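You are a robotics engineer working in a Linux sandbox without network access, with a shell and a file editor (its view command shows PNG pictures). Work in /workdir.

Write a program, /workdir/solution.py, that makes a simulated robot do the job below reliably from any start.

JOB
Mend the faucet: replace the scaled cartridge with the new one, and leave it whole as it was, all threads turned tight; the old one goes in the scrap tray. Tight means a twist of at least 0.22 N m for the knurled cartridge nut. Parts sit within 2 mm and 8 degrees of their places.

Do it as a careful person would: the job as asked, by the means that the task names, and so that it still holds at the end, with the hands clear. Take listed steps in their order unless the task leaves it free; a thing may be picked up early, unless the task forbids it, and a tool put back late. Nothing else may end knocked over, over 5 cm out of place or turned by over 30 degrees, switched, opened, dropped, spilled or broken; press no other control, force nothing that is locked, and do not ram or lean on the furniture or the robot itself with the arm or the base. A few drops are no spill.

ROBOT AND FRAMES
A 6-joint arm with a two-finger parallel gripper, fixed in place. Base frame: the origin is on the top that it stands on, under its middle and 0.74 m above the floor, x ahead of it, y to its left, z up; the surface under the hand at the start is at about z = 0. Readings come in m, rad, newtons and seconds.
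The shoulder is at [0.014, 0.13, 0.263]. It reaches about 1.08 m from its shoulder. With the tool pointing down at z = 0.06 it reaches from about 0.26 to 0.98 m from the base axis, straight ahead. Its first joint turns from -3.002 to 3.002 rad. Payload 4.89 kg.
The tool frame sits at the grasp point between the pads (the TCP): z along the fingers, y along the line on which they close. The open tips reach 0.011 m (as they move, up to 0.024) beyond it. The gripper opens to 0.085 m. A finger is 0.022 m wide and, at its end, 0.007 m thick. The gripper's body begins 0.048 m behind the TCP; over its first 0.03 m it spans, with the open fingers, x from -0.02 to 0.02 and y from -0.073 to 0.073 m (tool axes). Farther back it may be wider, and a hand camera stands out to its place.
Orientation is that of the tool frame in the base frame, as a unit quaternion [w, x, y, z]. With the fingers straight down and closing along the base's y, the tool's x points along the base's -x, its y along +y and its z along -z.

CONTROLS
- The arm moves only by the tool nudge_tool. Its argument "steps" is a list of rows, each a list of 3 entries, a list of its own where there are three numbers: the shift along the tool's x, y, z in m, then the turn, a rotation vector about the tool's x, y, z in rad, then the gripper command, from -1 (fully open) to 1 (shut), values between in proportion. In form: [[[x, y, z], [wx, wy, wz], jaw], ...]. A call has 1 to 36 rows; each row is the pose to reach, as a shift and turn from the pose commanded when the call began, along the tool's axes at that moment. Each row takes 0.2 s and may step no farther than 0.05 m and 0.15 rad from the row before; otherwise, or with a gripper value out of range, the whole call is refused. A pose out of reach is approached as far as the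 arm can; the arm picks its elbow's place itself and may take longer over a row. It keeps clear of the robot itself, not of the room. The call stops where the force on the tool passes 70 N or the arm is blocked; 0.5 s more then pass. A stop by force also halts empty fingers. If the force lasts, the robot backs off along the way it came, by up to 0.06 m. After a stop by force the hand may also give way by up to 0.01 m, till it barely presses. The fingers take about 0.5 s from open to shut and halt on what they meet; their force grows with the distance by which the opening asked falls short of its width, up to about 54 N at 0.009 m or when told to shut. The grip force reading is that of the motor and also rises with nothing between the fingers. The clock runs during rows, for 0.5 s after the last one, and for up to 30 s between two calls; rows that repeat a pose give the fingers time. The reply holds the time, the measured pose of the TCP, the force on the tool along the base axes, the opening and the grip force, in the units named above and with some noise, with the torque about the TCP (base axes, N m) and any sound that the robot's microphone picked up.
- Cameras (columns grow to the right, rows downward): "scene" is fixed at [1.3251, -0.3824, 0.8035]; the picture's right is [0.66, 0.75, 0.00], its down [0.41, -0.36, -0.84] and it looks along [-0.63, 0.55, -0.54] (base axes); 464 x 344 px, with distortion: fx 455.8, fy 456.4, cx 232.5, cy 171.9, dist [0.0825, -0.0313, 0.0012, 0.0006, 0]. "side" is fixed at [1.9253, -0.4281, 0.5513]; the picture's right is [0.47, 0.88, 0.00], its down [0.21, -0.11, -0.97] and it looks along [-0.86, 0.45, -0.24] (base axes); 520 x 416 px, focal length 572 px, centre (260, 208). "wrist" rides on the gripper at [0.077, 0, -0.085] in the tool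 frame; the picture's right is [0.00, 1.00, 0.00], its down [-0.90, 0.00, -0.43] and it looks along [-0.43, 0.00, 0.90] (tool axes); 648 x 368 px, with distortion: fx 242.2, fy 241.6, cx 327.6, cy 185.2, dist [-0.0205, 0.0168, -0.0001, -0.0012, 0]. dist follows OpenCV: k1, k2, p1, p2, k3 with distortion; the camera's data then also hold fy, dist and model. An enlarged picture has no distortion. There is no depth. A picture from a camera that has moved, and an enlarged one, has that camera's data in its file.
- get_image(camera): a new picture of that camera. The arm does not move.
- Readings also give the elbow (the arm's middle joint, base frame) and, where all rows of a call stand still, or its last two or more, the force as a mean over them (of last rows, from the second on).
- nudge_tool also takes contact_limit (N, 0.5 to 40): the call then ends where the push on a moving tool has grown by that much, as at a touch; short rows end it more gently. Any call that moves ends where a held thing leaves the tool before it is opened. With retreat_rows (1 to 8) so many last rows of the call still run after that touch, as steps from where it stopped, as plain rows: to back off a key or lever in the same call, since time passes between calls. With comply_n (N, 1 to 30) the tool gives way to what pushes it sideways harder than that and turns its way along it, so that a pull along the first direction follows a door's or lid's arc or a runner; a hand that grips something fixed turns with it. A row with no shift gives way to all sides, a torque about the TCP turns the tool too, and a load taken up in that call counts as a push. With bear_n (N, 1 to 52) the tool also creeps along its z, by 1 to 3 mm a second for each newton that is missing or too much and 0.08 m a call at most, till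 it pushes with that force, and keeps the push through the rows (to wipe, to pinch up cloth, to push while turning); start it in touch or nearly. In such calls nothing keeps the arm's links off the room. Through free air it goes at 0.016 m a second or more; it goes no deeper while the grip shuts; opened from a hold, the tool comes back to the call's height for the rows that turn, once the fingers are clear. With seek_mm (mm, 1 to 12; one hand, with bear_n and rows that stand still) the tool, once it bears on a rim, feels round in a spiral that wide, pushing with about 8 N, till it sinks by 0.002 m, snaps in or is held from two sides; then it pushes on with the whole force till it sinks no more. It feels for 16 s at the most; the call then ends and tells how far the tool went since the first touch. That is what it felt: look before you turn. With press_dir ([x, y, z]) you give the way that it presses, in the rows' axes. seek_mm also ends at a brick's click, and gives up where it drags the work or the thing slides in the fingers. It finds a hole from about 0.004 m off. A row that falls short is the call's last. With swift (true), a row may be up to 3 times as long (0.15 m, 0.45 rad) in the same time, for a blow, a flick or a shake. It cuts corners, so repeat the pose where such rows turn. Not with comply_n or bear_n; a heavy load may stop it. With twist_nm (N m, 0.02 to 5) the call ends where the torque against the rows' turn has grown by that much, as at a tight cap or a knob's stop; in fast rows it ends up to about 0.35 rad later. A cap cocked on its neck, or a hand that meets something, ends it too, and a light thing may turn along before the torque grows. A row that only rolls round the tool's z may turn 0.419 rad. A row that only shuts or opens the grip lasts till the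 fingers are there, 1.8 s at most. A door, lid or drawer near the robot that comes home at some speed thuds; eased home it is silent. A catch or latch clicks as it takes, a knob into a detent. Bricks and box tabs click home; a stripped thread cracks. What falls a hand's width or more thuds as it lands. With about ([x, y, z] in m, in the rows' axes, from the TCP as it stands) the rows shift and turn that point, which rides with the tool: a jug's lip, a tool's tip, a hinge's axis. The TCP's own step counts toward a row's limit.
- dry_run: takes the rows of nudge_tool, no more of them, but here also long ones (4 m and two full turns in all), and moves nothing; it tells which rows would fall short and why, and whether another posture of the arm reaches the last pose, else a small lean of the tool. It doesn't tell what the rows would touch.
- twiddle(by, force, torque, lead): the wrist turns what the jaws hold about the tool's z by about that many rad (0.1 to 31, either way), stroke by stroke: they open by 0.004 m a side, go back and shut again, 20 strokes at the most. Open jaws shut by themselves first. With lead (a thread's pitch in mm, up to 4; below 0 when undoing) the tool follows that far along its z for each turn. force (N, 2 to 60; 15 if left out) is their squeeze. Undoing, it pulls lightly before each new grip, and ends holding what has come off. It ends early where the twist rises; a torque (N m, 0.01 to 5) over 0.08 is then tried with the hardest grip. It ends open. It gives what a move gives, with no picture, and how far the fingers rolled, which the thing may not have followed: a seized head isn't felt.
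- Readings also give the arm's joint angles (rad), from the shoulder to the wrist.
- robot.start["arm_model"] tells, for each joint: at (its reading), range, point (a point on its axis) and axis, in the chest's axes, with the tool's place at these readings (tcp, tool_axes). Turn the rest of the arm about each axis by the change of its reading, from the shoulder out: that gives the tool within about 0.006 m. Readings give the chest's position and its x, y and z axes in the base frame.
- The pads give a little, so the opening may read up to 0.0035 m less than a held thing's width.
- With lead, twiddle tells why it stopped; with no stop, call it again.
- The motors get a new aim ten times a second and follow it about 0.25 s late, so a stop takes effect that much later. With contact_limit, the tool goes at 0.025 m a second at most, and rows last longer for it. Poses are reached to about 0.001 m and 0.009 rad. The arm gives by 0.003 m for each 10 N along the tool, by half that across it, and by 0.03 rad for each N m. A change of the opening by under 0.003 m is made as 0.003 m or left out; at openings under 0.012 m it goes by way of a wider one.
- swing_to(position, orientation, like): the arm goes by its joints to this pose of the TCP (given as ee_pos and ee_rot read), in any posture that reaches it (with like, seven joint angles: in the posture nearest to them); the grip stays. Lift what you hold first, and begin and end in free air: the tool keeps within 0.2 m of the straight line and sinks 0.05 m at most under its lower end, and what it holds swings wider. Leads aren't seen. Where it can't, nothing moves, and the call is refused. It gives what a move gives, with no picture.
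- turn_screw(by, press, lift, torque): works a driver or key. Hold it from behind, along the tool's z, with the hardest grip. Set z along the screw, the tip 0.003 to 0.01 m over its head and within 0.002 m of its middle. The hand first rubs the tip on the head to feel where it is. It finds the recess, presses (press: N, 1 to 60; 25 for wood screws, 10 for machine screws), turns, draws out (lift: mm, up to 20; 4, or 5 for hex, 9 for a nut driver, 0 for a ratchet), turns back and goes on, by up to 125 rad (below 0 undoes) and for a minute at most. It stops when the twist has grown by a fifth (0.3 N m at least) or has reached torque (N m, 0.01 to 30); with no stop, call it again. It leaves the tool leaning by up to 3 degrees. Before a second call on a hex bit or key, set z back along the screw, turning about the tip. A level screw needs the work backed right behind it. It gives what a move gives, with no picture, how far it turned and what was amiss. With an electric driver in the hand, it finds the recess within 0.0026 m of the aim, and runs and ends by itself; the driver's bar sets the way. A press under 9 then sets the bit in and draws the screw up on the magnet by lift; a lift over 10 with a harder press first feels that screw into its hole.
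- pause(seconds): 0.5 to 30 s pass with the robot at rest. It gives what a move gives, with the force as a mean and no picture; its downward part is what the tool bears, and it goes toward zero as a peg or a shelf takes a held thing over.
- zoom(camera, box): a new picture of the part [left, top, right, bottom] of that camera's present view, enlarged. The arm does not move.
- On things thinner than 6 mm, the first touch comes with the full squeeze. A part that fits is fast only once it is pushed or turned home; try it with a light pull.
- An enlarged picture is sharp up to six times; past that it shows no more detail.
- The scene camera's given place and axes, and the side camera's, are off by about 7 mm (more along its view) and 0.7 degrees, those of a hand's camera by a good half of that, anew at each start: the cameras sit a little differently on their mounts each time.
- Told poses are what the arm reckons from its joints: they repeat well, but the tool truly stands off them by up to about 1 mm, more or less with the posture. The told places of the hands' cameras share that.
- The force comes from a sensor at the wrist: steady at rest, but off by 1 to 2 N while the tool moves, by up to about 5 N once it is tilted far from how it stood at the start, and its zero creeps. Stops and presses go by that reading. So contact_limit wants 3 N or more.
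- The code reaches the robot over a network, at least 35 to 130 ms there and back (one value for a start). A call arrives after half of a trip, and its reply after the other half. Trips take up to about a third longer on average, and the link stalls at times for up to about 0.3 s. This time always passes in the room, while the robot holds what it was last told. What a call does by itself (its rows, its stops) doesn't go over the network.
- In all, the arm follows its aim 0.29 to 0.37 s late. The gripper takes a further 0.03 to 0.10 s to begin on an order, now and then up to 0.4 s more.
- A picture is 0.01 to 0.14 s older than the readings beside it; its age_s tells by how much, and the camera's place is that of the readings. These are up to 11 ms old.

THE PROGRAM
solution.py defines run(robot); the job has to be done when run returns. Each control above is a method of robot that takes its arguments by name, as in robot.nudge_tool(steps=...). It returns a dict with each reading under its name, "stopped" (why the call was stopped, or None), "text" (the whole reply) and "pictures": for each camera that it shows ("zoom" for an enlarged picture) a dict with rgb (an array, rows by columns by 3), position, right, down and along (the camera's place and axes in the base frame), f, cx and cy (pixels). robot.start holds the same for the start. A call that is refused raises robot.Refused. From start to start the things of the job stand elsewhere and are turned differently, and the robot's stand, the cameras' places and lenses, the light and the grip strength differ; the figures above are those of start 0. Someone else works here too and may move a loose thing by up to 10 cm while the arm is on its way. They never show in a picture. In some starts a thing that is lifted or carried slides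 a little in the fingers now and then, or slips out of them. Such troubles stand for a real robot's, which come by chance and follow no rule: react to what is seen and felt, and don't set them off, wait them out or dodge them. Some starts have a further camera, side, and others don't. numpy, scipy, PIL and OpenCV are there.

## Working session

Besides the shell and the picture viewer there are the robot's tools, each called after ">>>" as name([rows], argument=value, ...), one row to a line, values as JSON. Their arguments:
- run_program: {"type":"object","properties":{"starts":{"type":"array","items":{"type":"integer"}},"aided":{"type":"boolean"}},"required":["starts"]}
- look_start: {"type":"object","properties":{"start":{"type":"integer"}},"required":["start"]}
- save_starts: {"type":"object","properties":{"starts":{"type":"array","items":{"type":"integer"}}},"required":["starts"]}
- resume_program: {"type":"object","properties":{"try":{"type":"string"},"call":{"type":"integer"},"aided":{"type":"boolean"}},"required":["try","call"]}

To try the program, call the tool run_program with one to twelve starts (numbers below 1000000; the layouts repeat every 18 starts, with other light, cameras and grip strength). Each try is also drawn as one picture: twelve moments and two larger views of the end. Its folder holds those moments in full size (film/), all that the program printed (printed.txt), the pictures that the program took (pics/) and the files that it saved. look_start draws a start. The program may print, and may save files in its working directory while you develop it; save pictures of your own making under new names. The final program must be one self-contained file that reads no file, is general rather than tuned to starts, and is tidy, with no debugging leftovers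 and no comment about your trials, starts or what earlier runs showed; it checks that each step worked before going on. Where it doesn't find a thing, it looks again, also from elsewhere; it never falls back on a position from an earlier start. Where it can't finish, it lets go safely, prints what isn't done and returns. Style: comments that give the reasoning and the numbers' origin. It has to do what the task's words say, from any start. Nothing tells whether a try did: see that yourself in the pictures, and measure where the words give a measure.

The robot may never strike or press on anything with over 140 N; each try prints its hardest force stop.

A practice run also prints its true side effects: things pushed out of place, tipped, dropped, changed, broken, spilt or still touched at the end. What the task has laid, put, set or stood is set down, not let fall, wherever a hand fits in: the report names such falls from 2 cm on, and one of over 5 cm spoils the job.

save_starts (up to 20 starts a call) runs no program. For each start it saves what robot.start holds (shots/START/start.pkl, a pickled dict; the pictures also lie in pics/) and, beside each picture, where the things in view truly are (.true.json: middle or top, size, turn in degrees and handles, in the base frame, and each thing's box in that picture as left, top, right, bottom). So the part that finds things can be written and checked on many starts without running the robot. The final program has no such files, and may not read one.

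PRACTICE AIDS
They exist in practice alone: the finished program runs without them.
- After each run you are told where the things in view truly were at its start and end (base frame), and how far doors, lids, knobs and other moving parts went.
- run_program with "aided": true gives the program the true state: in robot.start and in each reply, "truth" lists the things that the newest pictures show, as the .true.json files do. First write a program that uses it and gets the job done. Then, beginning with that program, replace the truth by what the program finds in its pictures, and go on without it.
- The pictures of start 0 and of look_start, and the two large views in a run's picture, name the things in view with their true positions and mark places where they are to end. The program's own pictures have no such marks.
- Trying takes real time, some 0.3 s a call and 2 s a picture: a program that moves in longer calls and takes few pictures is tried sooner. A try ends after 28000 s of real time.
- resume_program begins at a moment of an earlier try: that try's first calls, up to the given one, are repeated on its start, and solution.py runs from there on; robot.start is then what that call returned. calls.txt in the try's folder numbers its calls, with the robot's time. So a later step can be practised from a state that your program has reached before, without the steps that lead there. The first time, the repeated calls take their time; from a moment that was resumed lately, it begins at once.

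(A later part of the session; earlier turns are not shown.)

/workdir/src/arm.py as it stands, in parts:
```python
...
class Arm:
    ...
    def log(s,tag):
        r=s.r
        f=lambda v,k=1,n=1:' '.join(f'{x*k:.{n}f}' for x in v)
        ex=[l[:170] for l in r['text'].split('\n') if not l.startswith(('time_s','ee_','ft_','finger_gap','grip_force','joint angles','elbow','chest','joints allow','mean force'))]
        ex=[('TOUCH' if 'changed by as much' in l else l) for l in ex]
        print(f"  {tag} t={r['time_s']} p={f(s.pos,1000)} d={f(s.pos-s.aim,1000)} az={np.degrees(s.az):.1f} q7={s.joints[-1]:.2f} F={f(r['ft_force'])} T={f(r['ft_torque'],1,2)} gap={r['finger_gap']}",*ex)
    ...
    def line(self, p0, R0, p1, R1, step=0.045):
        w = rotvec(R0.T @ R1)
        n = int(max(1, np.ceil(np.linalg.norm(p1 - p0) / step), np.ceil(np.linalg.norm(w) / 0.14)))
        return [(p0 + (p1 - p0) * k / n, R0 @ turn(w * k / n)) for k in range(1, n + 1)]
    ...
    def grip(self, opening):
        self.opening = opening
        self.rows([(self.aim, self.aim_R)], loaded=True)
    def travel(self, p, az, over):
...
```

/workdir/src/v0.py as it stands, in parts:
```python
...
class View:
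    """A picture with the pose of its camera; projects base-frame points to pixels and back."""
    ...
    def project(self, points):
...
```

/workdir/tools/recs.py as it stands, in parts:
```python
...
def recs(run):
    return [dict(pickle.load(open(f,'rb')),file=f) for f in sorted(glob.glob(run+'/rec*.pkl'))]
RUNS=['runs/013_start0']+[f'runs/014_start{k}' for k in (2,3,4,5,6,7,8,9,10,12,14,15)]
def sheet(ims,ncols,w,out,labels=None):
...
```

View /workdir/view/a.png

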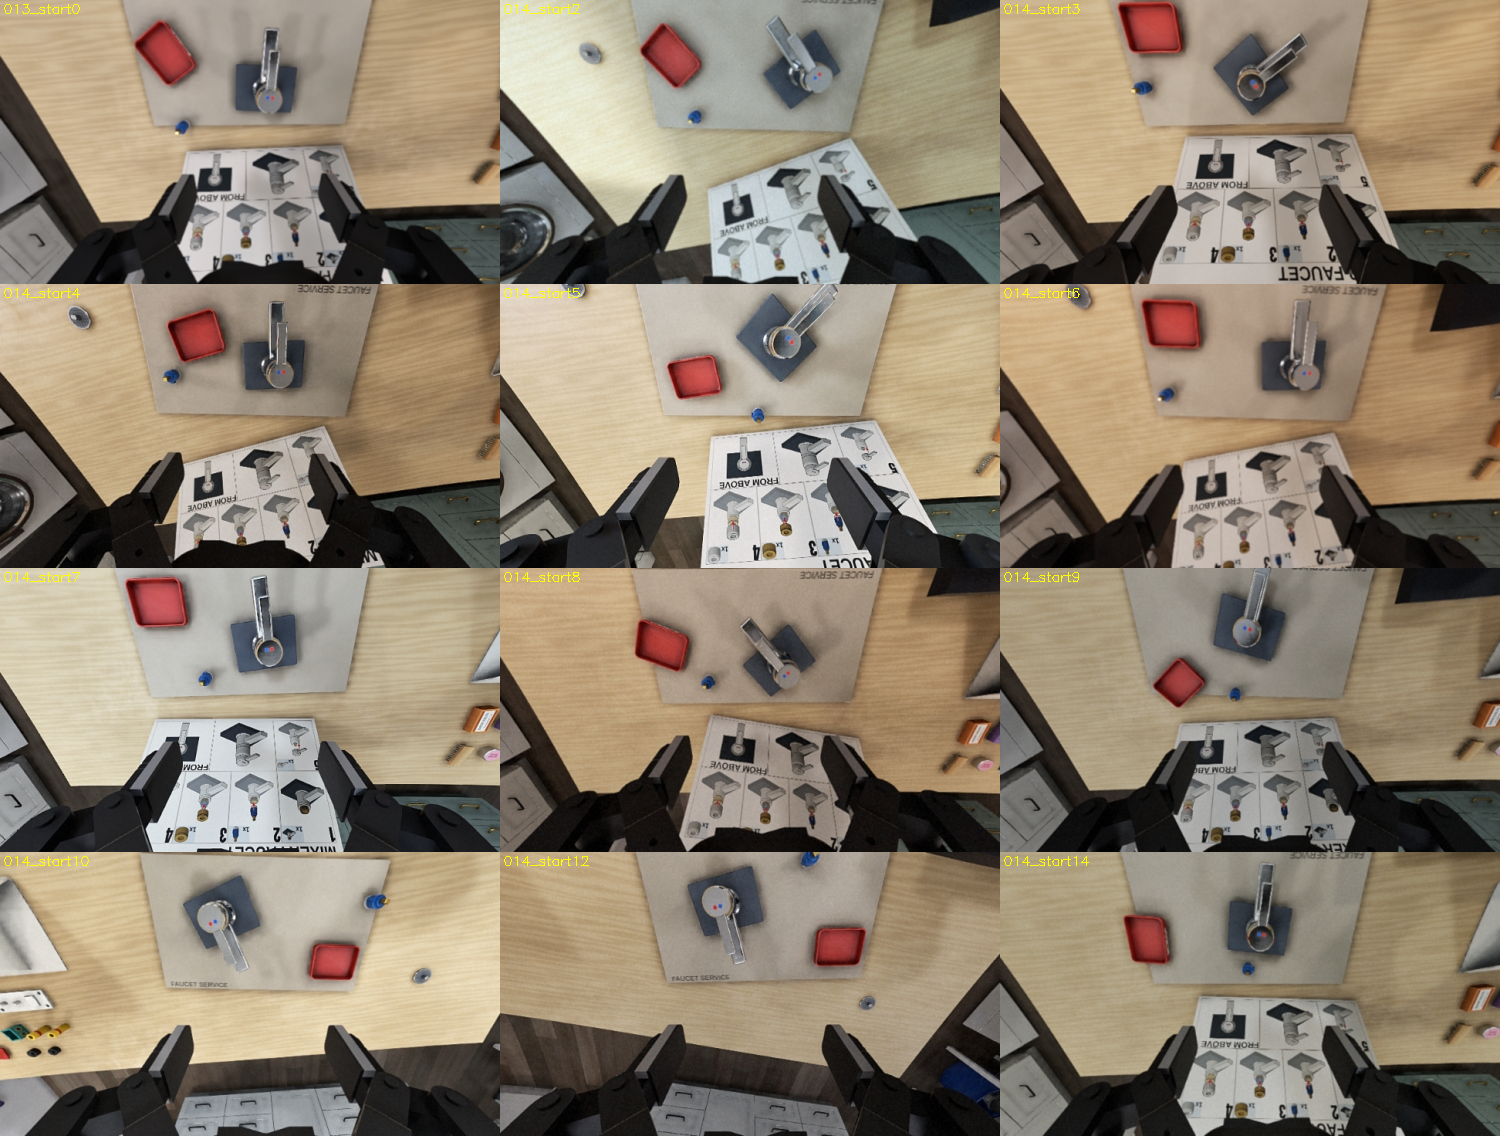

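```bash
cd /workdir; python3 - <<'E'
import sys; sys.path.insert(0,'tools')
from recs import *
R=recs(RUNS[2]); print([(i,r['tag'],r['pic']['rgb'].shape[:2],round(r['pic']['f'])) for i,r in enumerate(R)][:12])
idx=[i for i,r in enumerate(R) if i>=6][:20]
sheet([R[i]['pic']['rgb'] for i in idx],4,400,'view/a.png',[f"{i} {R[i]['tag']}" for i in idx])
idx=[i for i,r in enumerate(R) if i>=26][:20]
sheet([R[i]['pic']['rgb'] for i in idx],4,400,'view/b.png',[f"{i} {R[i]['tag']}" for i in idx])
E
```

```text
[(0, 'over', (368, 648), 242), (1, 'over', (368, 648), 242), (2, 'cal', (372, 648), 1041), (3, 'cal', (372, 648), 670), (4, 'cal', (372, 648), 1043), (5, 'cal', (372, 648), 670), (6, 'cal', (372, 648), 624), (7, 'cal', (372, 648), 619), (8, 'on mixer faucet lever', (372, 648), 864), (9, 'held mixer faucet lever', (372, 648), 435), (10, 'low mixer faucet lever', (372, 648), 467), (11, 'parked mixer faucet lever', (372, 648), 755)]
```

View /workdir/view/a.png

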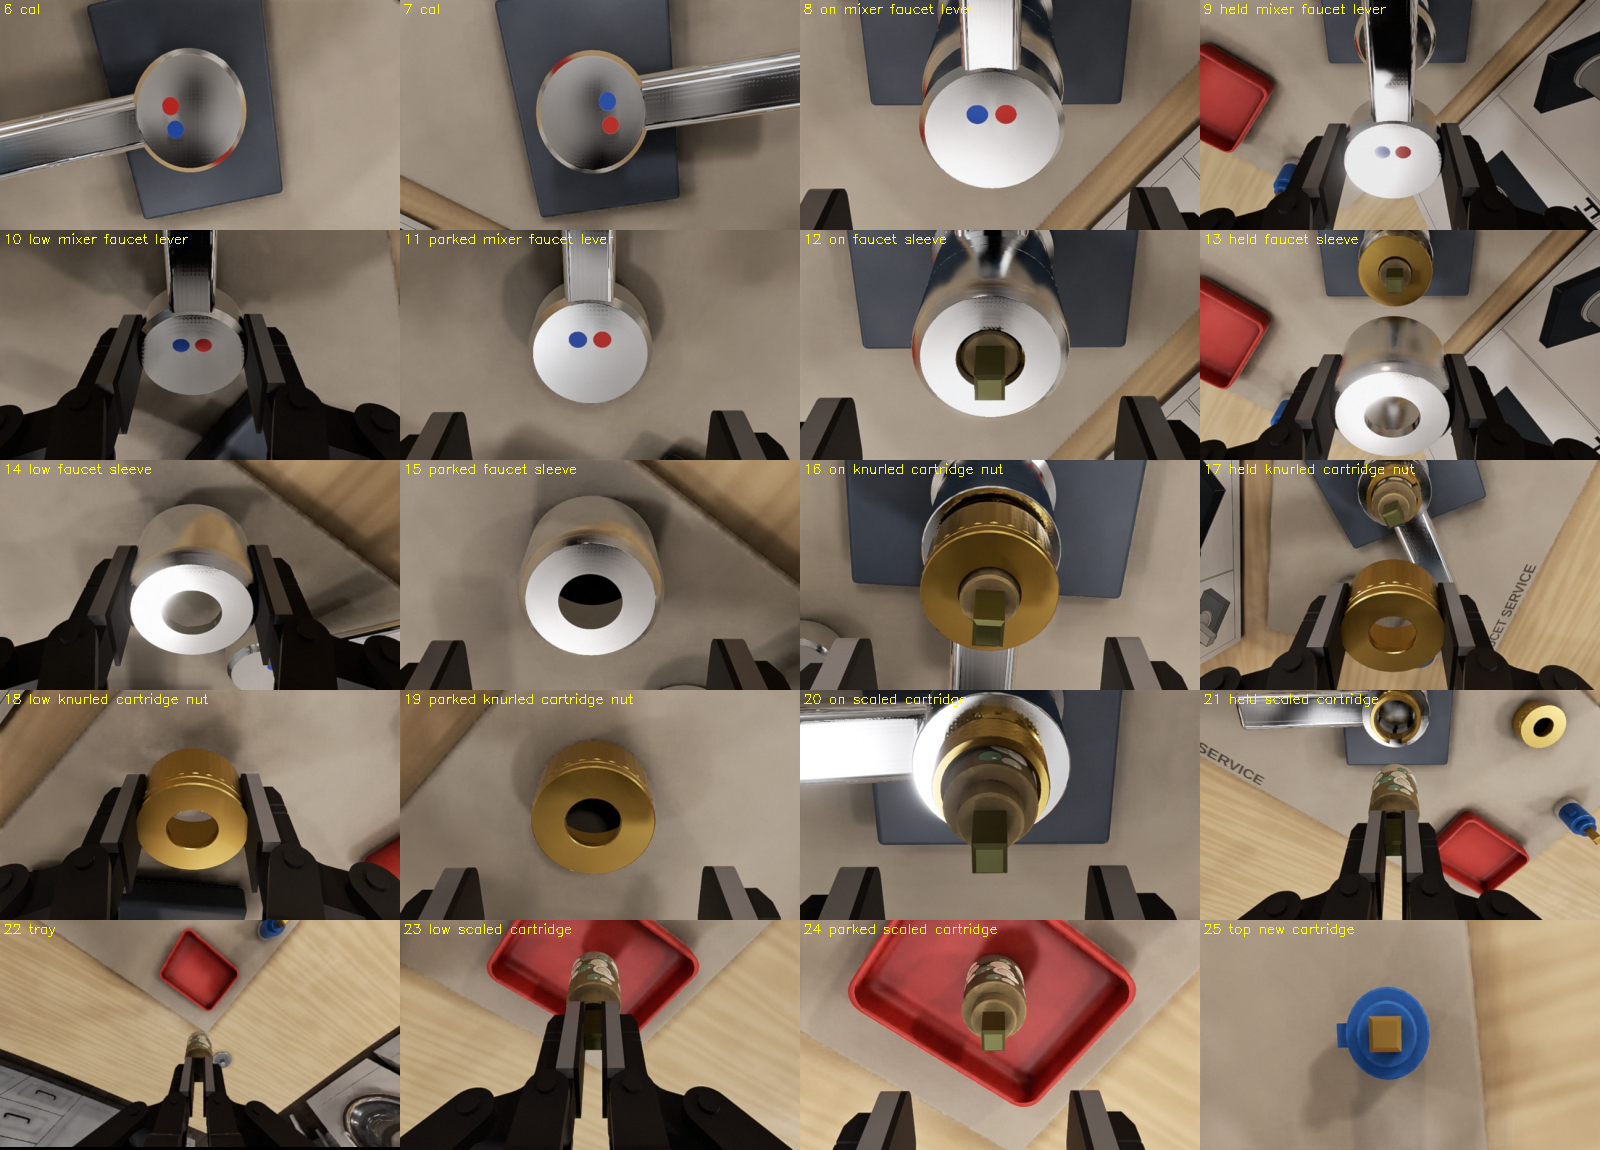

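View /workdir/view/b.png

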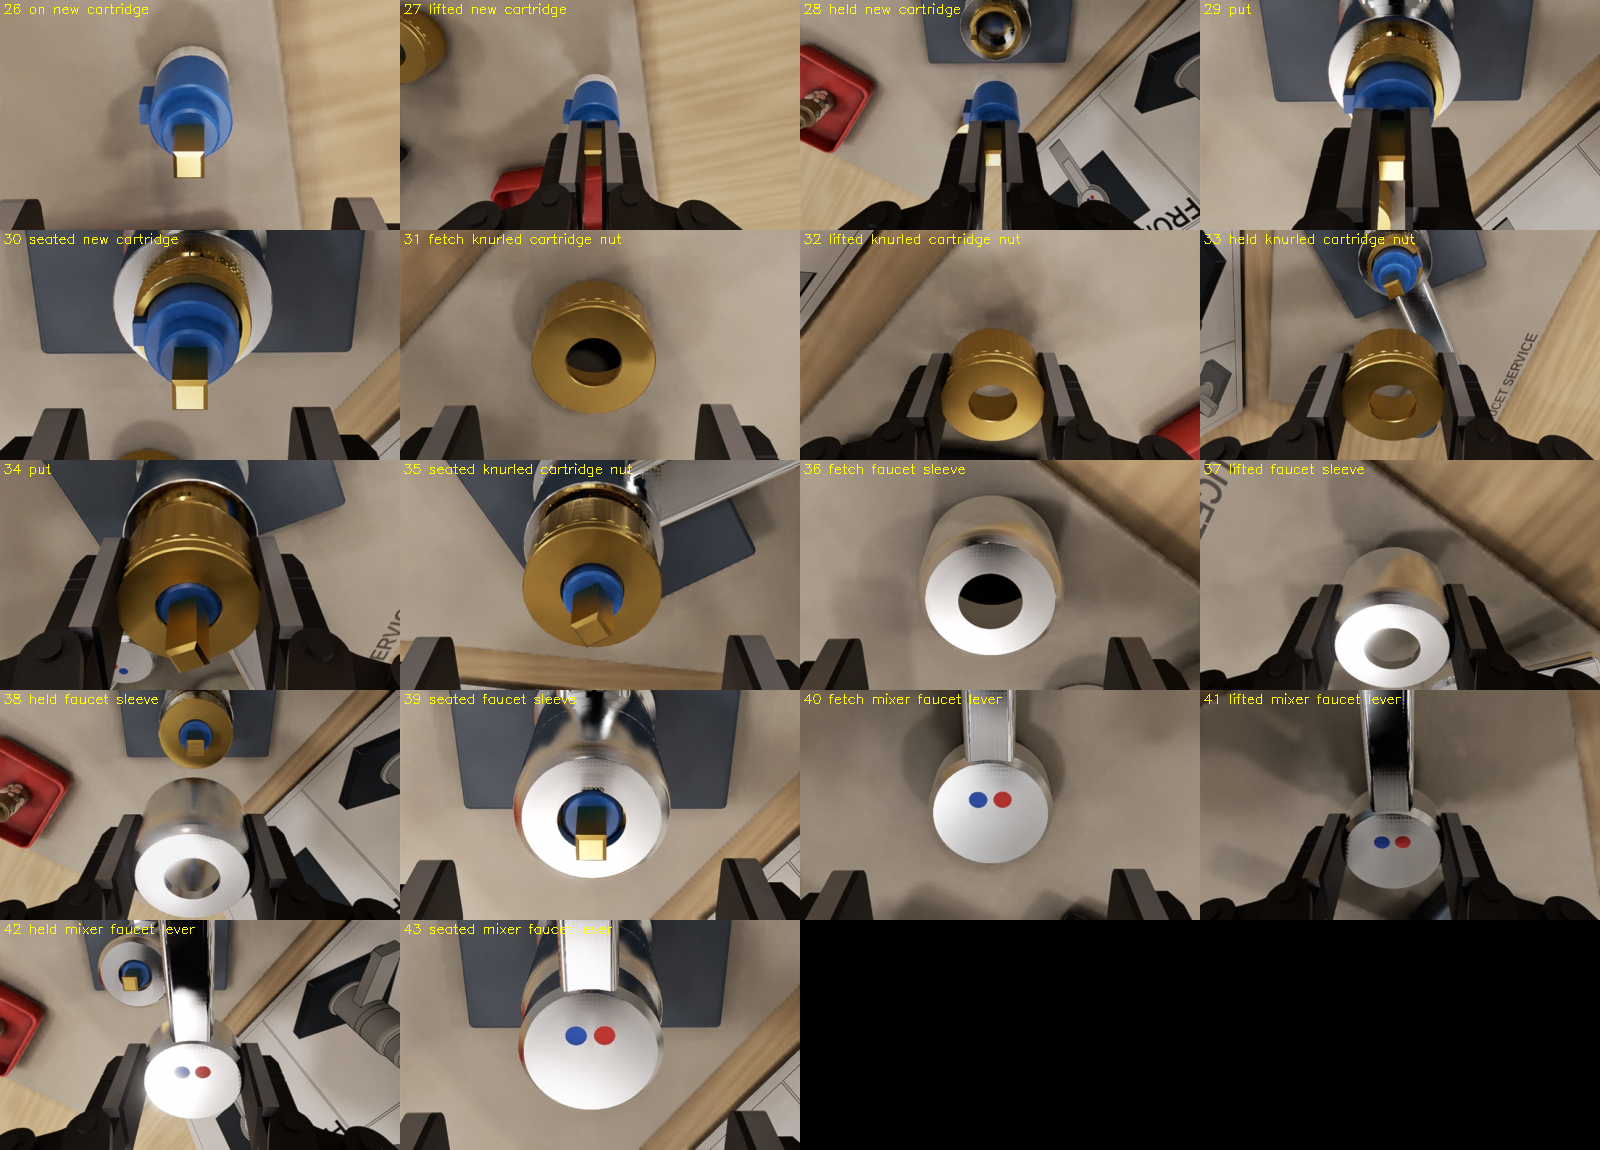

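```bash
cd /workdir; python3 - <<'E'
import sys; sys.path.insert(0,'tools')
from recs import *
R=recs(RUNS[2]); seen={}
for r in R:
    for k,v in r['truth'].items():
        if k not in seen: seen[k]=v
for k,v in seen.items():
    if any(w in k for w in ('faucet','cartridge','scrap','board')): print({a:b for a,b in v.items() if a!='box'})
p=R[8]['pic']; print({k:v for k,v in p.items() if k!='rgb'}); print(R[8]['pos'],R[8]['R'],R[8]['rkeys'])
p=R[0]['pic']; print({k:v for k,v in p.items() if k!='rgb'})
s=pickle.load(open('shots/0/start.pkl','rb')); print(s.keys()); print(s['arm_model'])
E
cat > src/e6.py <<'E'
def run(robot):
    a=Arm(robot); k=0
    p=np.array([.55,-.05,.22])
    for gap,az in ((.085,np.radians(49)),(.085,np.radians(139)),(.04,np.radians(229)),(.0,np.radians(139))):
        a.opening=gap; a.travel(p,az,.36)
        for cam in ('scene','side'):
            v=View(robot.start['pictures'][cam]); u,w=v.project(p+[0,0,.14]); h=v.f[0]*.2/np.linalg.norm(p-v.pos)
            r=robot.zoom(camera=cam,box=[int(u-h*.8),int(max(0,w-h)),int(u+h*.8),int(w+h)]); k+=1
            pickle.dump(dict(tag=cam,pic=r['pictures']['zoom'],pos=a.pos,R=a.R,gap=a.gap,j=a.joints),open(f'rec{k:03d}.pkl','wb'))
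    for gap in (.085,.06,.046,.039,.025,.008):
        a.grip(gap); r=robot.get_image(camera='wrist'); k+=1
        pickle.dump(dict(tag='wrist',pic=r['pictures']['wrist'],pos=a.pos,R=a.R,gap=a.gap,j=a.joints),open(f'rec{k:03d}.pkl','wb'))
    print(robot.dry_run(steps=[[[0,0,0],[0,1.0,0],0],[[0,0,0],[0,-1.0,0],0],[[1,0,0],[0,-1.0,0],0]]))
E
cat src/arm.py src/v0.py src/e6.py > solution.py
```

```text
{'name': 'mixer faucet body', 'centre': [0.391, 0.299, 0.057], 'size': [0.13, 0.165, 0.09], 'yaw': -55.0, 'tilt': 0, 'foot_top_z': [0.012, 0.102]}
{'name': 'new cartridge', 'centre': [0.644, 0.324, 0.041], 'size': [0.028, 0.025, 0.058], 'yaw': 168.0, 'tilt': 0, 'foot_top_z': [0.012, 0.07]}
{'name': 'faucet sleeve', 'centre': [0.418, 0.318, 0.105], 'size': [0.046, 0.047, 0.033], 'yaw': -55.0, 'tilt': 0, 'foot_top_z': [0.088, 0.121]}
{'name': 'mixer faucet lever', 'centre': [0.394, 0.302, 0.137], 'size': [0.042, 0.099, 0.026], 'yaw': -55.0, 'tilt': 0, 'foot_top_z': [0.124, 0.15]}
{'name': 'mixer scrap', 'top': [0.6, 0.219, 0.016], 'size': [0.094, 0.074], 'yaw': -2.0}
{'name': 'faucet leaflet', 'centre': [0.386, 0.555, 0.133], 'size': [0.42, 0.193, 0.265], 'yaw': -2.0, 'tilt': 0, 'foot_top_z': [0.0, 0.265]}
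{'name': 'beige work board', 'centre': [0.437, 0.285, 0.006], 'size': [0.48, 0.28, 0.012], 'yaw': -2.0, 'tilt': 0, 'foot_top_z': [0.0, 0.012]}
{'name': 'scrap tray', 'centre': [0.6, 0.219, 0.023], 'size': [0.1, 0.08, 0.022], 'yaw': -2.0, 'tilt': 0, 'foot_top_z': [0.012, 0.034]}
{'name': 'knurled cartridge nut', 'centre': [0.418, 0.318, 0.104], 'size': [0.039, 0.039, 0.023], 'yaw': -55.0, 'tilt': 0, 'foot_top_z': [0.093, 0.116]}
{'name': 'scaled cartridge', 'centre': [0.419, 0.317, 0.107], 'size': [0.028, 0.025, 0.058], 'yaw': -55.0, 'tilt': 0, 'foot_top_z': [0.078, 0.136]}
{'name': 'blue work board', 'centre': [0.67, 0.16, -0.266], 'size': [0.4, 0.28, 0.048], 'yaw': 0.0, 'tilt': 0, 'foot_top_z': [-0.29, -0.242]}
{'position': array([0.3545, 0.2728, 0.2841]), 'right': array([-0.5744,  0.8186,  0.0033]), 'down': array([0.7385, 0.5166, 0.4332]), 'along': array([ 0.3529,  0.2512, -0.9012]), 'f': 864.3, 'cx': 327.3, 'cy': 148.9, 'age_s': 0.031}
[0.4174 0.3179 0.2001] [[-8.20019778e-01 -5.72334747e-01  7.07914342e-04]
 [-5.72326748e-01  8.20013778e-01  4.41546573e-03]
 [-3.10762398e-03  3.21561091e-03 -9.99990001e-01]] {}
{'position': array([0.4146, 0.2719, 0.4441]), 'right': array([-0.9988,  0.0507, -0.0036]), 'down': array([0.0442, 0.9017, 0.43  ]), 'along': array([ 0.0251,  0.4293, -0.9029]), 'f': 242.2, 'cx': 327.6, 'cy': 185.2, 'fy': 241.6, 'dist': array([-0.0205,  0.0168, -0.0001, -0.0012,  0.    ]), 'model': 'radial', 'age_s': 0.029}
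dict_keys(['stopped', 'text', 'time_s', 'ee_pos', 'ee_rot', 'ft_force', 'ft_torque', 'finger_gap', 'grip_force', 'joint angles', 'elbow', 'chest position', 'chest axes', 'pictures', 'arm_model'])
{'at': [0.34296, -0.11781, 0.0, 1.91934, 1.80275, 1.57115, 0.34348], 'range': [[-2.96706, 2.96706], [-1.65806, 1.95477], [0.0, 0.0], [0.03491, 2.86234], [-1.15192, 4.76475], [-2.96706, 2.96706], [-3.05433, 3.05433]], 'point': [[0.06, 0.0, 0.0], [0.0136, 0.13, 0.0], [0.0136, 0.13, 0.0], [0.0106, -0.0102, 0.4221], [0.37, 0.1181, 0.3324], [0.3273, 0.2377, 0.3324], [0.4216, 0.2714, 0.2325]], 'axis': [[0.0, 0.0, 1.0], [-0.3363, 0.9418, 0.0], [0.0, 0.0, 0.0], [-0.3363, 0.9418, 0.0], [0.3363, -0.9418, 0.0], [-0.9418, -0.3363, -0.0012], [0.0012, 0.0001, -1.0]], 'slides': [False, False, False, False, False, False, False], 'tcp': [0.4218, 0.2714, 0.0905], 'tool_axes': [[-1.0, 0.0005, -0.0012], [0.0005, 1.0, 0.0001], [0.0012, 0.0001, -1.0]]}
```

>>> run_program(starts=[0])

```text
start 0: the program ran to its end; ended at 21 s after 25 calls; force stops 0; side effects: none; picture: runs/015_start0/film.png
truly, at the start (base frame, m): mixer faucet body middle [0.517, 0.302, 0.057], turned -6.0 degrees; new cartridge middle [0.721, 0.411, 0.041], turned 87.0 degrees; faucet sleeve middle [0.521, 0.334, 0.105], turned -6.0 degrees; mixer faucet lever middle [0.518, 0.306, 0.137], turned -6.0 degrees; mixer scrap top [0.722, 0.253, 0.016], turned -60.0 degrees; beige work board middle [0.553, 0.282, 0.006], turned -3.0 degrees; faucet leaflet middle [0.528, 0.589, 0.133], turned -1.0 degrees
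truly, at the end (base frame, m): mixer faucet body middle [0.517, 0.302, 0.057], turned -6.0 degrees; new cartridge middle [0.721, 0.411, 0.041], turned 87.0 degrees; faucet sleeve middle [0.521, 0.334, 0.105], turned -6.0 degrees; mixer faucet lever middle [0.518, 0.306, 0.137], turned -6.0 degrees; mixer scrap top [0.722, 0.253, 0.016], turned -60.0 degrees; mesh strainer middle [0.84, 0.1, 0.01], turned -9.0 degrees; beige work board middle [0.553, 0.282, 0.006], turned -3.0 degrees; scrap tray middle [0.722, 0.253, 0.023], turned -60.0 degrees
  rows t=4.1 p=549.3 -49.4 219.8 d=-0.5 0.4 -0.1 az=49.0 q7=1.91 F=0.3 -0.5 0.6 T=0.07 0.04 0.04 gap=0.0851
  rows t=7.5 p=549.1 -50.1 219.7 d=-0.6 -0.1 -0.2 az=138.9 q7=0.34 F=-0.4 -0.5 0.1 T=0.08 -0.06 0.01 gap=0.0851
  rows t=10.8 p=550.2 -50.2 220.3 d=0.1 -0.1 0.2 az=-130.9 q7=-1.24 F=0.5 -0.2 0.5 T=0.01 0.06 0.01 gap=0.0405
  rows t=14.2 p=549.2 -50.5 219.1 d=-0.6 -0.4 -0.6 az=138.9 q7=0.34 F=0.1 0.3 0.7 T=-0.03 0.00 0.01 gap=0.0
  rows t=15.8 p=549.2 -50.5 219.4 d=-0.6 -0.4 -0.3 az=138.9 q7=0.34 F=0.3 0.0 0.5 T=0.01 0.04 0.01 gap=0.0847
  rows t=16.9 p=549.2 -50.5 219.4 d=-0.6 -0.4 -0.3 az=138.9 q7=0.34 F=-0.1 0.2 0.7 T=-0.01 -0.02 0.01 gap=0.0596
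  rows t=18.0 p=549.2 -50.5 219.3 d=-0.6 -0.4 -0.4 az=138.9 q7=0.34 F=0.1 -0.1 0.6 T=0.02 0.02 0.01 gap=0.0455
  rows t=19.1 p=549.3 -50.3 220.5 d=-0.5 -0.1 0.8 az=138.9 q7=0.34 F=-0.1 0.1 0.5 T=0.00 -0.01 0.00 gap=0.0387
  rows t=20.2 p=549.3 -50.3 220.5 d=-0.5 -0.1 0.8 az=138.9 q7=0.34 F=0.0 -0.1 0.4 T=0.03 0.00 0.00 gap=0.0249
  rows t=21.3 p=549.3 -50.3 220.5 d=-0.5 -0.1 0.8 az=138.9 q7=0.34 F=-0.3 0.2 0.4 T=0.00 -0.03 0.00 gap=0.0077
{'stopped': None, 'text': 'every row is in reach', 'every row is in reach': '', 'pictures': {}}
```

```bash
cd /workdir; python3 - <<'E'
import sys; sys.path.insert(0,'tools'); sys.path.insert(0,'src')
from recs import *; from v0 import *
R=recs('runs/015_start0'); ims=[]
for r in R[:8]:
    v=View(r['pic'])
    # plane through the TCP that faces the camera most: tool x-z or y-z
    d=r['R'].T@(v.pos-r['pos']); k=0 if abs(d[1])>abs(d[0]) else 1
    s=np.arange(-.13,.13,.0005); z=np.arange(-.30,.04,.0005); A,Z=np.meshgrid(s,z)
    P=np.zeros(A.shape+(3,)); P[...,k]=A; P[...,2]=Z
    uv=v.project(P@r['R'].T+r['pos']).astype(np.float32); im=cv2.remap(v.rgb,uv[...,0],uv[...,1],cv2.INTER_LINEAR)
    im=(255*(im/255.)**.6).astype(np.uint8)
    for x in np.arange(-.12,.121,.02): cv2.line(im,(int((x+.13)/.0005),0),(int((x+.13)/.0005),680),(0,255,255) if abs(x)>1e-6 else (255,0,0),1)
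    for x in np.arange(-.28,.04,.02): cv2.line(im,(0,int((x+.3)/.0005)),(520,int((x+.3)/.0005)),(0,255,255) if abs(x)>1e-6 else (255,0,0),1)
    print(r['tag'],k,(d/np.linalg.norm(d)).round(2),r['gap'])
    if r['tag']=='side': ims.append(im)
sheet(ims,4,420,'view/a.png')
E
```

```text
scene 0 [ 0.25  0.78 -0.57] 0.0851
side 0 [ 0.42  0.88 -0.23] 0.0851
scene 1 [-0.78  0.26 -0.57] 0.0851
side 1 [-0.88  0.43 -0.23] 0.0851
scene 0 [-0.25 -0.78 -0.57] 0.0405
side 0 [-0.42 -0.88 -0.23] 0.0405
scene 1 [-0.78  0.25 -0.57] 0.0
side 1 [-0.88  0.42 -0.23] 0.0
```

View /workdir/view/a.png

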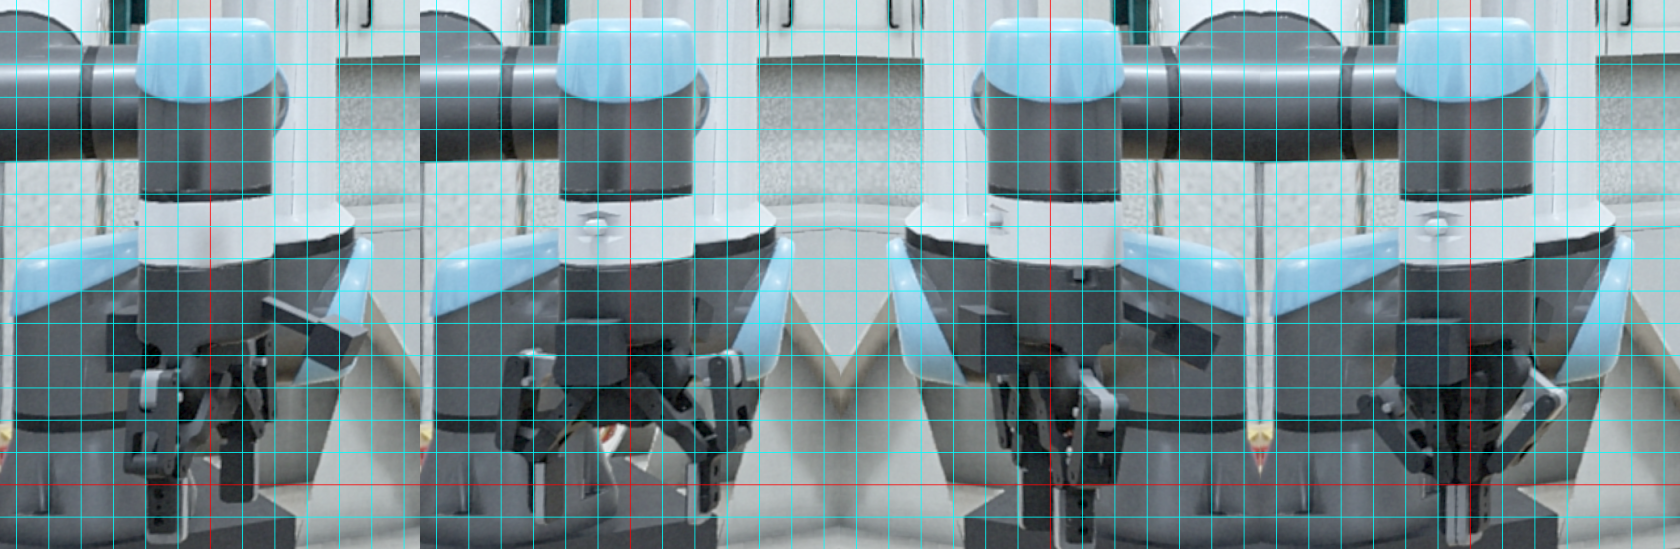

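```bash
cd /workdir; mkdir -p old && cp src/*.py old/; cat > tools/cal0.py <<'E'
import sys; sys.path.insert(0,'tools'); sys.path.insert(0,'src')
from recs import *; from v0 import *
from scipy.optimize import least_squares
from scipy.spatial.transform import Rotation as Rot
np.set_printoptions(precision=2,suppress=True,linewidth=200)
def corrected(r,x):
    v=View(r['pic']); Rt=r['R']; D=Rt@Rot.from_rotvec(x[3:6]).as_matrix()@Rt.T
    v.pos=v.pos+Rt@x[:3]; v.axes=D@v.axes; return v
def dots(r):
    v=View(r['pic']); L=np.log(cv2.GaussianBlur(v.rgb.astype(np.float32),(0,0),1)+10)
    t=r['truth']['faucet sleeve']['centre']; c=v.project([t[0],t[1],.15]); rad=v.f[0]*.018/np.linalg.norm(v.pos-[t[0],t[1],.15])
    yy,xx=np.mgrid[:L.shape[0],:L.shape[1]]; m=np.hypot(xx-c[0],yy-c[1])<rad; out=[]
    for f in (L[...,0]-L[...,1],L[...,2]-L[...,0]):
        f=f-np.median(f[m]); b=(f>f[m].max()*.4)&m
        n,lab,st,ce=cv2.connectedComponentsWithStats(b.astype(np.uint8)); k=1+st[1:,4].argmax(); out.append(ce[k])
    return np.array(out)
if __name__=='__main__':
  out={}
  for run in RUNS:
    R=[r for r in recs(run) if r['tag']=='cal']; D=[dots(r) for r in R]; t=R[0]['truth']['faucet sleeve']
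    def res(x):
        P=np.array([[x[6],x[7],.15],[x[8],x[9],.15]])
        return np.concatenate([(corrected(r,x).project(P)-d).ravel() for r,d in zip(R,D)]+[x[:3]/.01,x[3:6]/.02])
    s=least_squares(res,np.r_[np.zeros(6),t['centre'][:2],t['centre'][:2]],loss='soft_l1',f_scale=.7); x=s.x
    a=np.radians(t['yaw']-90); M=np.array([[np.cos(a),np.sin(a)],[-np.sin(a),np.cos(a)]])
    print(run[5:],x[:3]*1e3,np.degrees(x[3:6]),M@(x[6:8]-t['centre'][:2])*1e3,M@(x[8:]-t['centre'][:2])*1e3,np.abs(s.fun[:24]).mean().round(2),np.abs(s.fun[:24]).max().round(2))
    out[run]=x
  pickle.dump(out,open('tools/cal0.pkl','wb'))
E
python3 tools/cal0.py
```

```text
013_start0 [  4.15  -3.01 -14.87] [-0.16 -0.09  0.3 ] [ 5.68 -3.64] [5.75 4.34] 0.14 0.36
014_start2 [-1.06  0.63 -6.56] [ 0.13  0.09 -0.11] [ 6.7  -3.47] [6.72 4.48] 0.24 0.49
014_start3 [-1.73  2.95  3.09] [-0.14  0.18  0.41] [ 6.91 -3.96] [6.95 4.01] 0.3 0.66
014_start4 [ -0.46   2.87 -14.89] [-0.2   0.06 -0.85] [ 5.65 -3.78] [5.6  4.19] 0.22 0.54
014_start5 [-9.59 -1.11  4.98] [-0.23 -0.08 -0.29] [ 6.29 -3.53] [6.29 4.43] 1.03 14.49
014_start6 [-0.17  0.92 -2.22] [ 0.16  0.13 -0.1 ] [ 6.36 -3.3 ] [6.45 4.67] 0.25 0.72
014_start7 [-3.54  1.74 -4.35] [-0.1  -0.1   0.11] [ 5.22 -3.92] [5.19 4.04] 0.15 0.33
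014_start8 [ -3.83  -3.21 -10.71] [-0.3  -0.15 -0.  ] [ 5.99 -3.85] [6.07 4.1 ] 0.26 0.79
014_start9 [  1.4   -4.51 -11.06] [ 0.18 -0.26 -0.32] [ 5.98 -3.95] [5.99 4.05] 0.17 0.49
014_start10 [-2.06 -4.03 -7.29] [ 0.11 -0.2  -0.14] [ 6.47 -3.45] [6.44 4.5 ] 0.13 0.33
014_start12 [-4.99 -0.96 -3.96] [-0.04  0.3  -0.06] [ 5.51 -3.45] [5.49 4.51] 0.25 0.43
014_start14 [  2.32  -5.14 -11.89] [-0.2  -0.15 -0.05] [ 6.19 -3.36] [6.14 4.55] 5.96 80.5
014_start15 [ 2.87  1.99 -2.28] [ 0.2   0.13 -0.52] [ 5.58 -3.37] [5.62 4.58] 0.41 1.22
```

```bash
cd /workdir; python3 - <<'E'
import json,glob,collections
C=collections.Counter()
for f in glob.glob('shots/*/pics/*.true.json'):
    t=json.load(open(f)); t=t['things'] if isinstance(t,dict) else t
    for x in t:
        if x['name'] in('beige work board','mixer faucet lever','faucet sleeve','new cartridge','scrap tray','mixer faucet body','faucet leaflet'): C[(x['name'],tuple(x['foot_top_z']),tuple(x['size']))]+=1
for k,v in sorted(C.items()): print(k,v)
E
cat > tools/rect.py <<'E'
from cal0 import *
X=pickle.load(open('tools/cal0.pkl','rb'))
def plane(v,o,u,w,ur,wr,res,grid=.01):
    a,b=np.meshgrid(np.arange(*ur,res),np.arange(*wr,res)); P=o+a[...,None]*u+b[...,None]*w
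    uv=v.project(P).astype(np.float32); im=cv2.remap(v.rgb,uv[...,0],uv[...,1],cv2.INTER_CUBIC); im=(255*(im/255.)**.8).astype(np.uint8); o=im.copy()
    for x in np.arange(np.ceil(ur[0]/grid)*grid,ur[1],grid): i=int(round((x-ur[0])/res)); o[:,i:i+1]=(255,0,0) if abs(x)<1e-6 else (0,255,255)
    for x in np.arange(np.ceil(wr[0]/grid)*grid,wr[1],grid): i=int(round((x-wr[0])/res)); o[i:i+1]=(255,0,0) if abs(x)<1e-6 else (0,255,255)
    return (im*.6+o*.4)
if __name__=='__main__':
    run=RUNS[5]; R=recs(run); x=X[run]; t=R[2]['truth']['faucet sleeve']; a=np.radians(t['yaw']-90); u=np.array([np.cos(a),np.sin(a),0]); w=np.array([np.sin(a),-np.cos(a),0]); z=np.array([0,0,1.])
    c=np.r_[(x[6:8]+x[8:])/2,0]-.006*u
    ims=[plane(corrected(R[i],x),c+h*z,u,w,(-.07,.13),(-.075,.075),.0004) for i,h in((0,.024),(1,.024),(6,.024),(7,.024),(6,.15),(7,.15))]
    sheet(ims,3,500,'view/a.png')
E
cd /workdir; PYTHONPATH=tools python3 tools/rect.py
```

```text
('beige work board', (0.0, 0.012), (0.48, 0.28, 0.012)) 75
('faucet leaflet', (0.0, 0.265), (0.42, 0.193, 0.265)) 63
('faucet sleeve', (0.088, 0.121), (0.046, 0.047, 0.033)) 108
('mixer faucet body', (0.012, 0.102), (0.13, 0.165, 0.09)) 108
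('mixer faucet lever', (0.124, 0.15), (0.042, 0.099, 0.026)) 108
('new cartridge', (0.0, 0.047), (0.028, 0.025, 0.058)) 6
('new cartridge', (0.012, 0.07), (0.028, 0.025, 0.058)) 102
('scrap tray', (0.012, 0.034), (0.1, 0.08, 0.022)) 57Traceback (most recent call last):
  File "/workdir/tools/rect.py", line 1, in <module>
    from cal0 import *
  File "/workdir/tools/cal0.py", line 2, in <module>
    from recs import *; from v0 import *
    ^^^^^^^^^^^^^^^^^^
  File "/workdir/tools/recs.py", line 1, in <module>
    import pickle,glob,numpy as np,cv2,sys
ModuleNotFoundError: No module named 'cv2'
```

View /workdir/view/a.png

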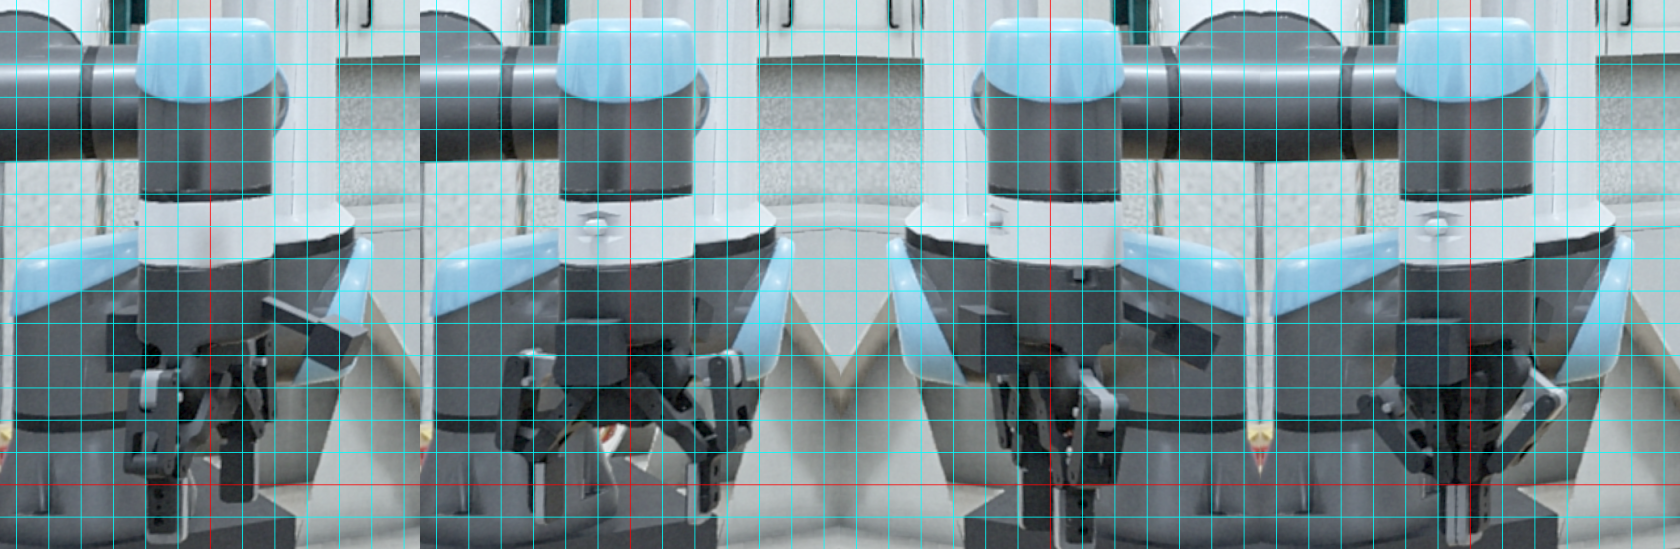

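```bash
cd /workdir; python3 tools/rect.py
```

```text
(no output)
```

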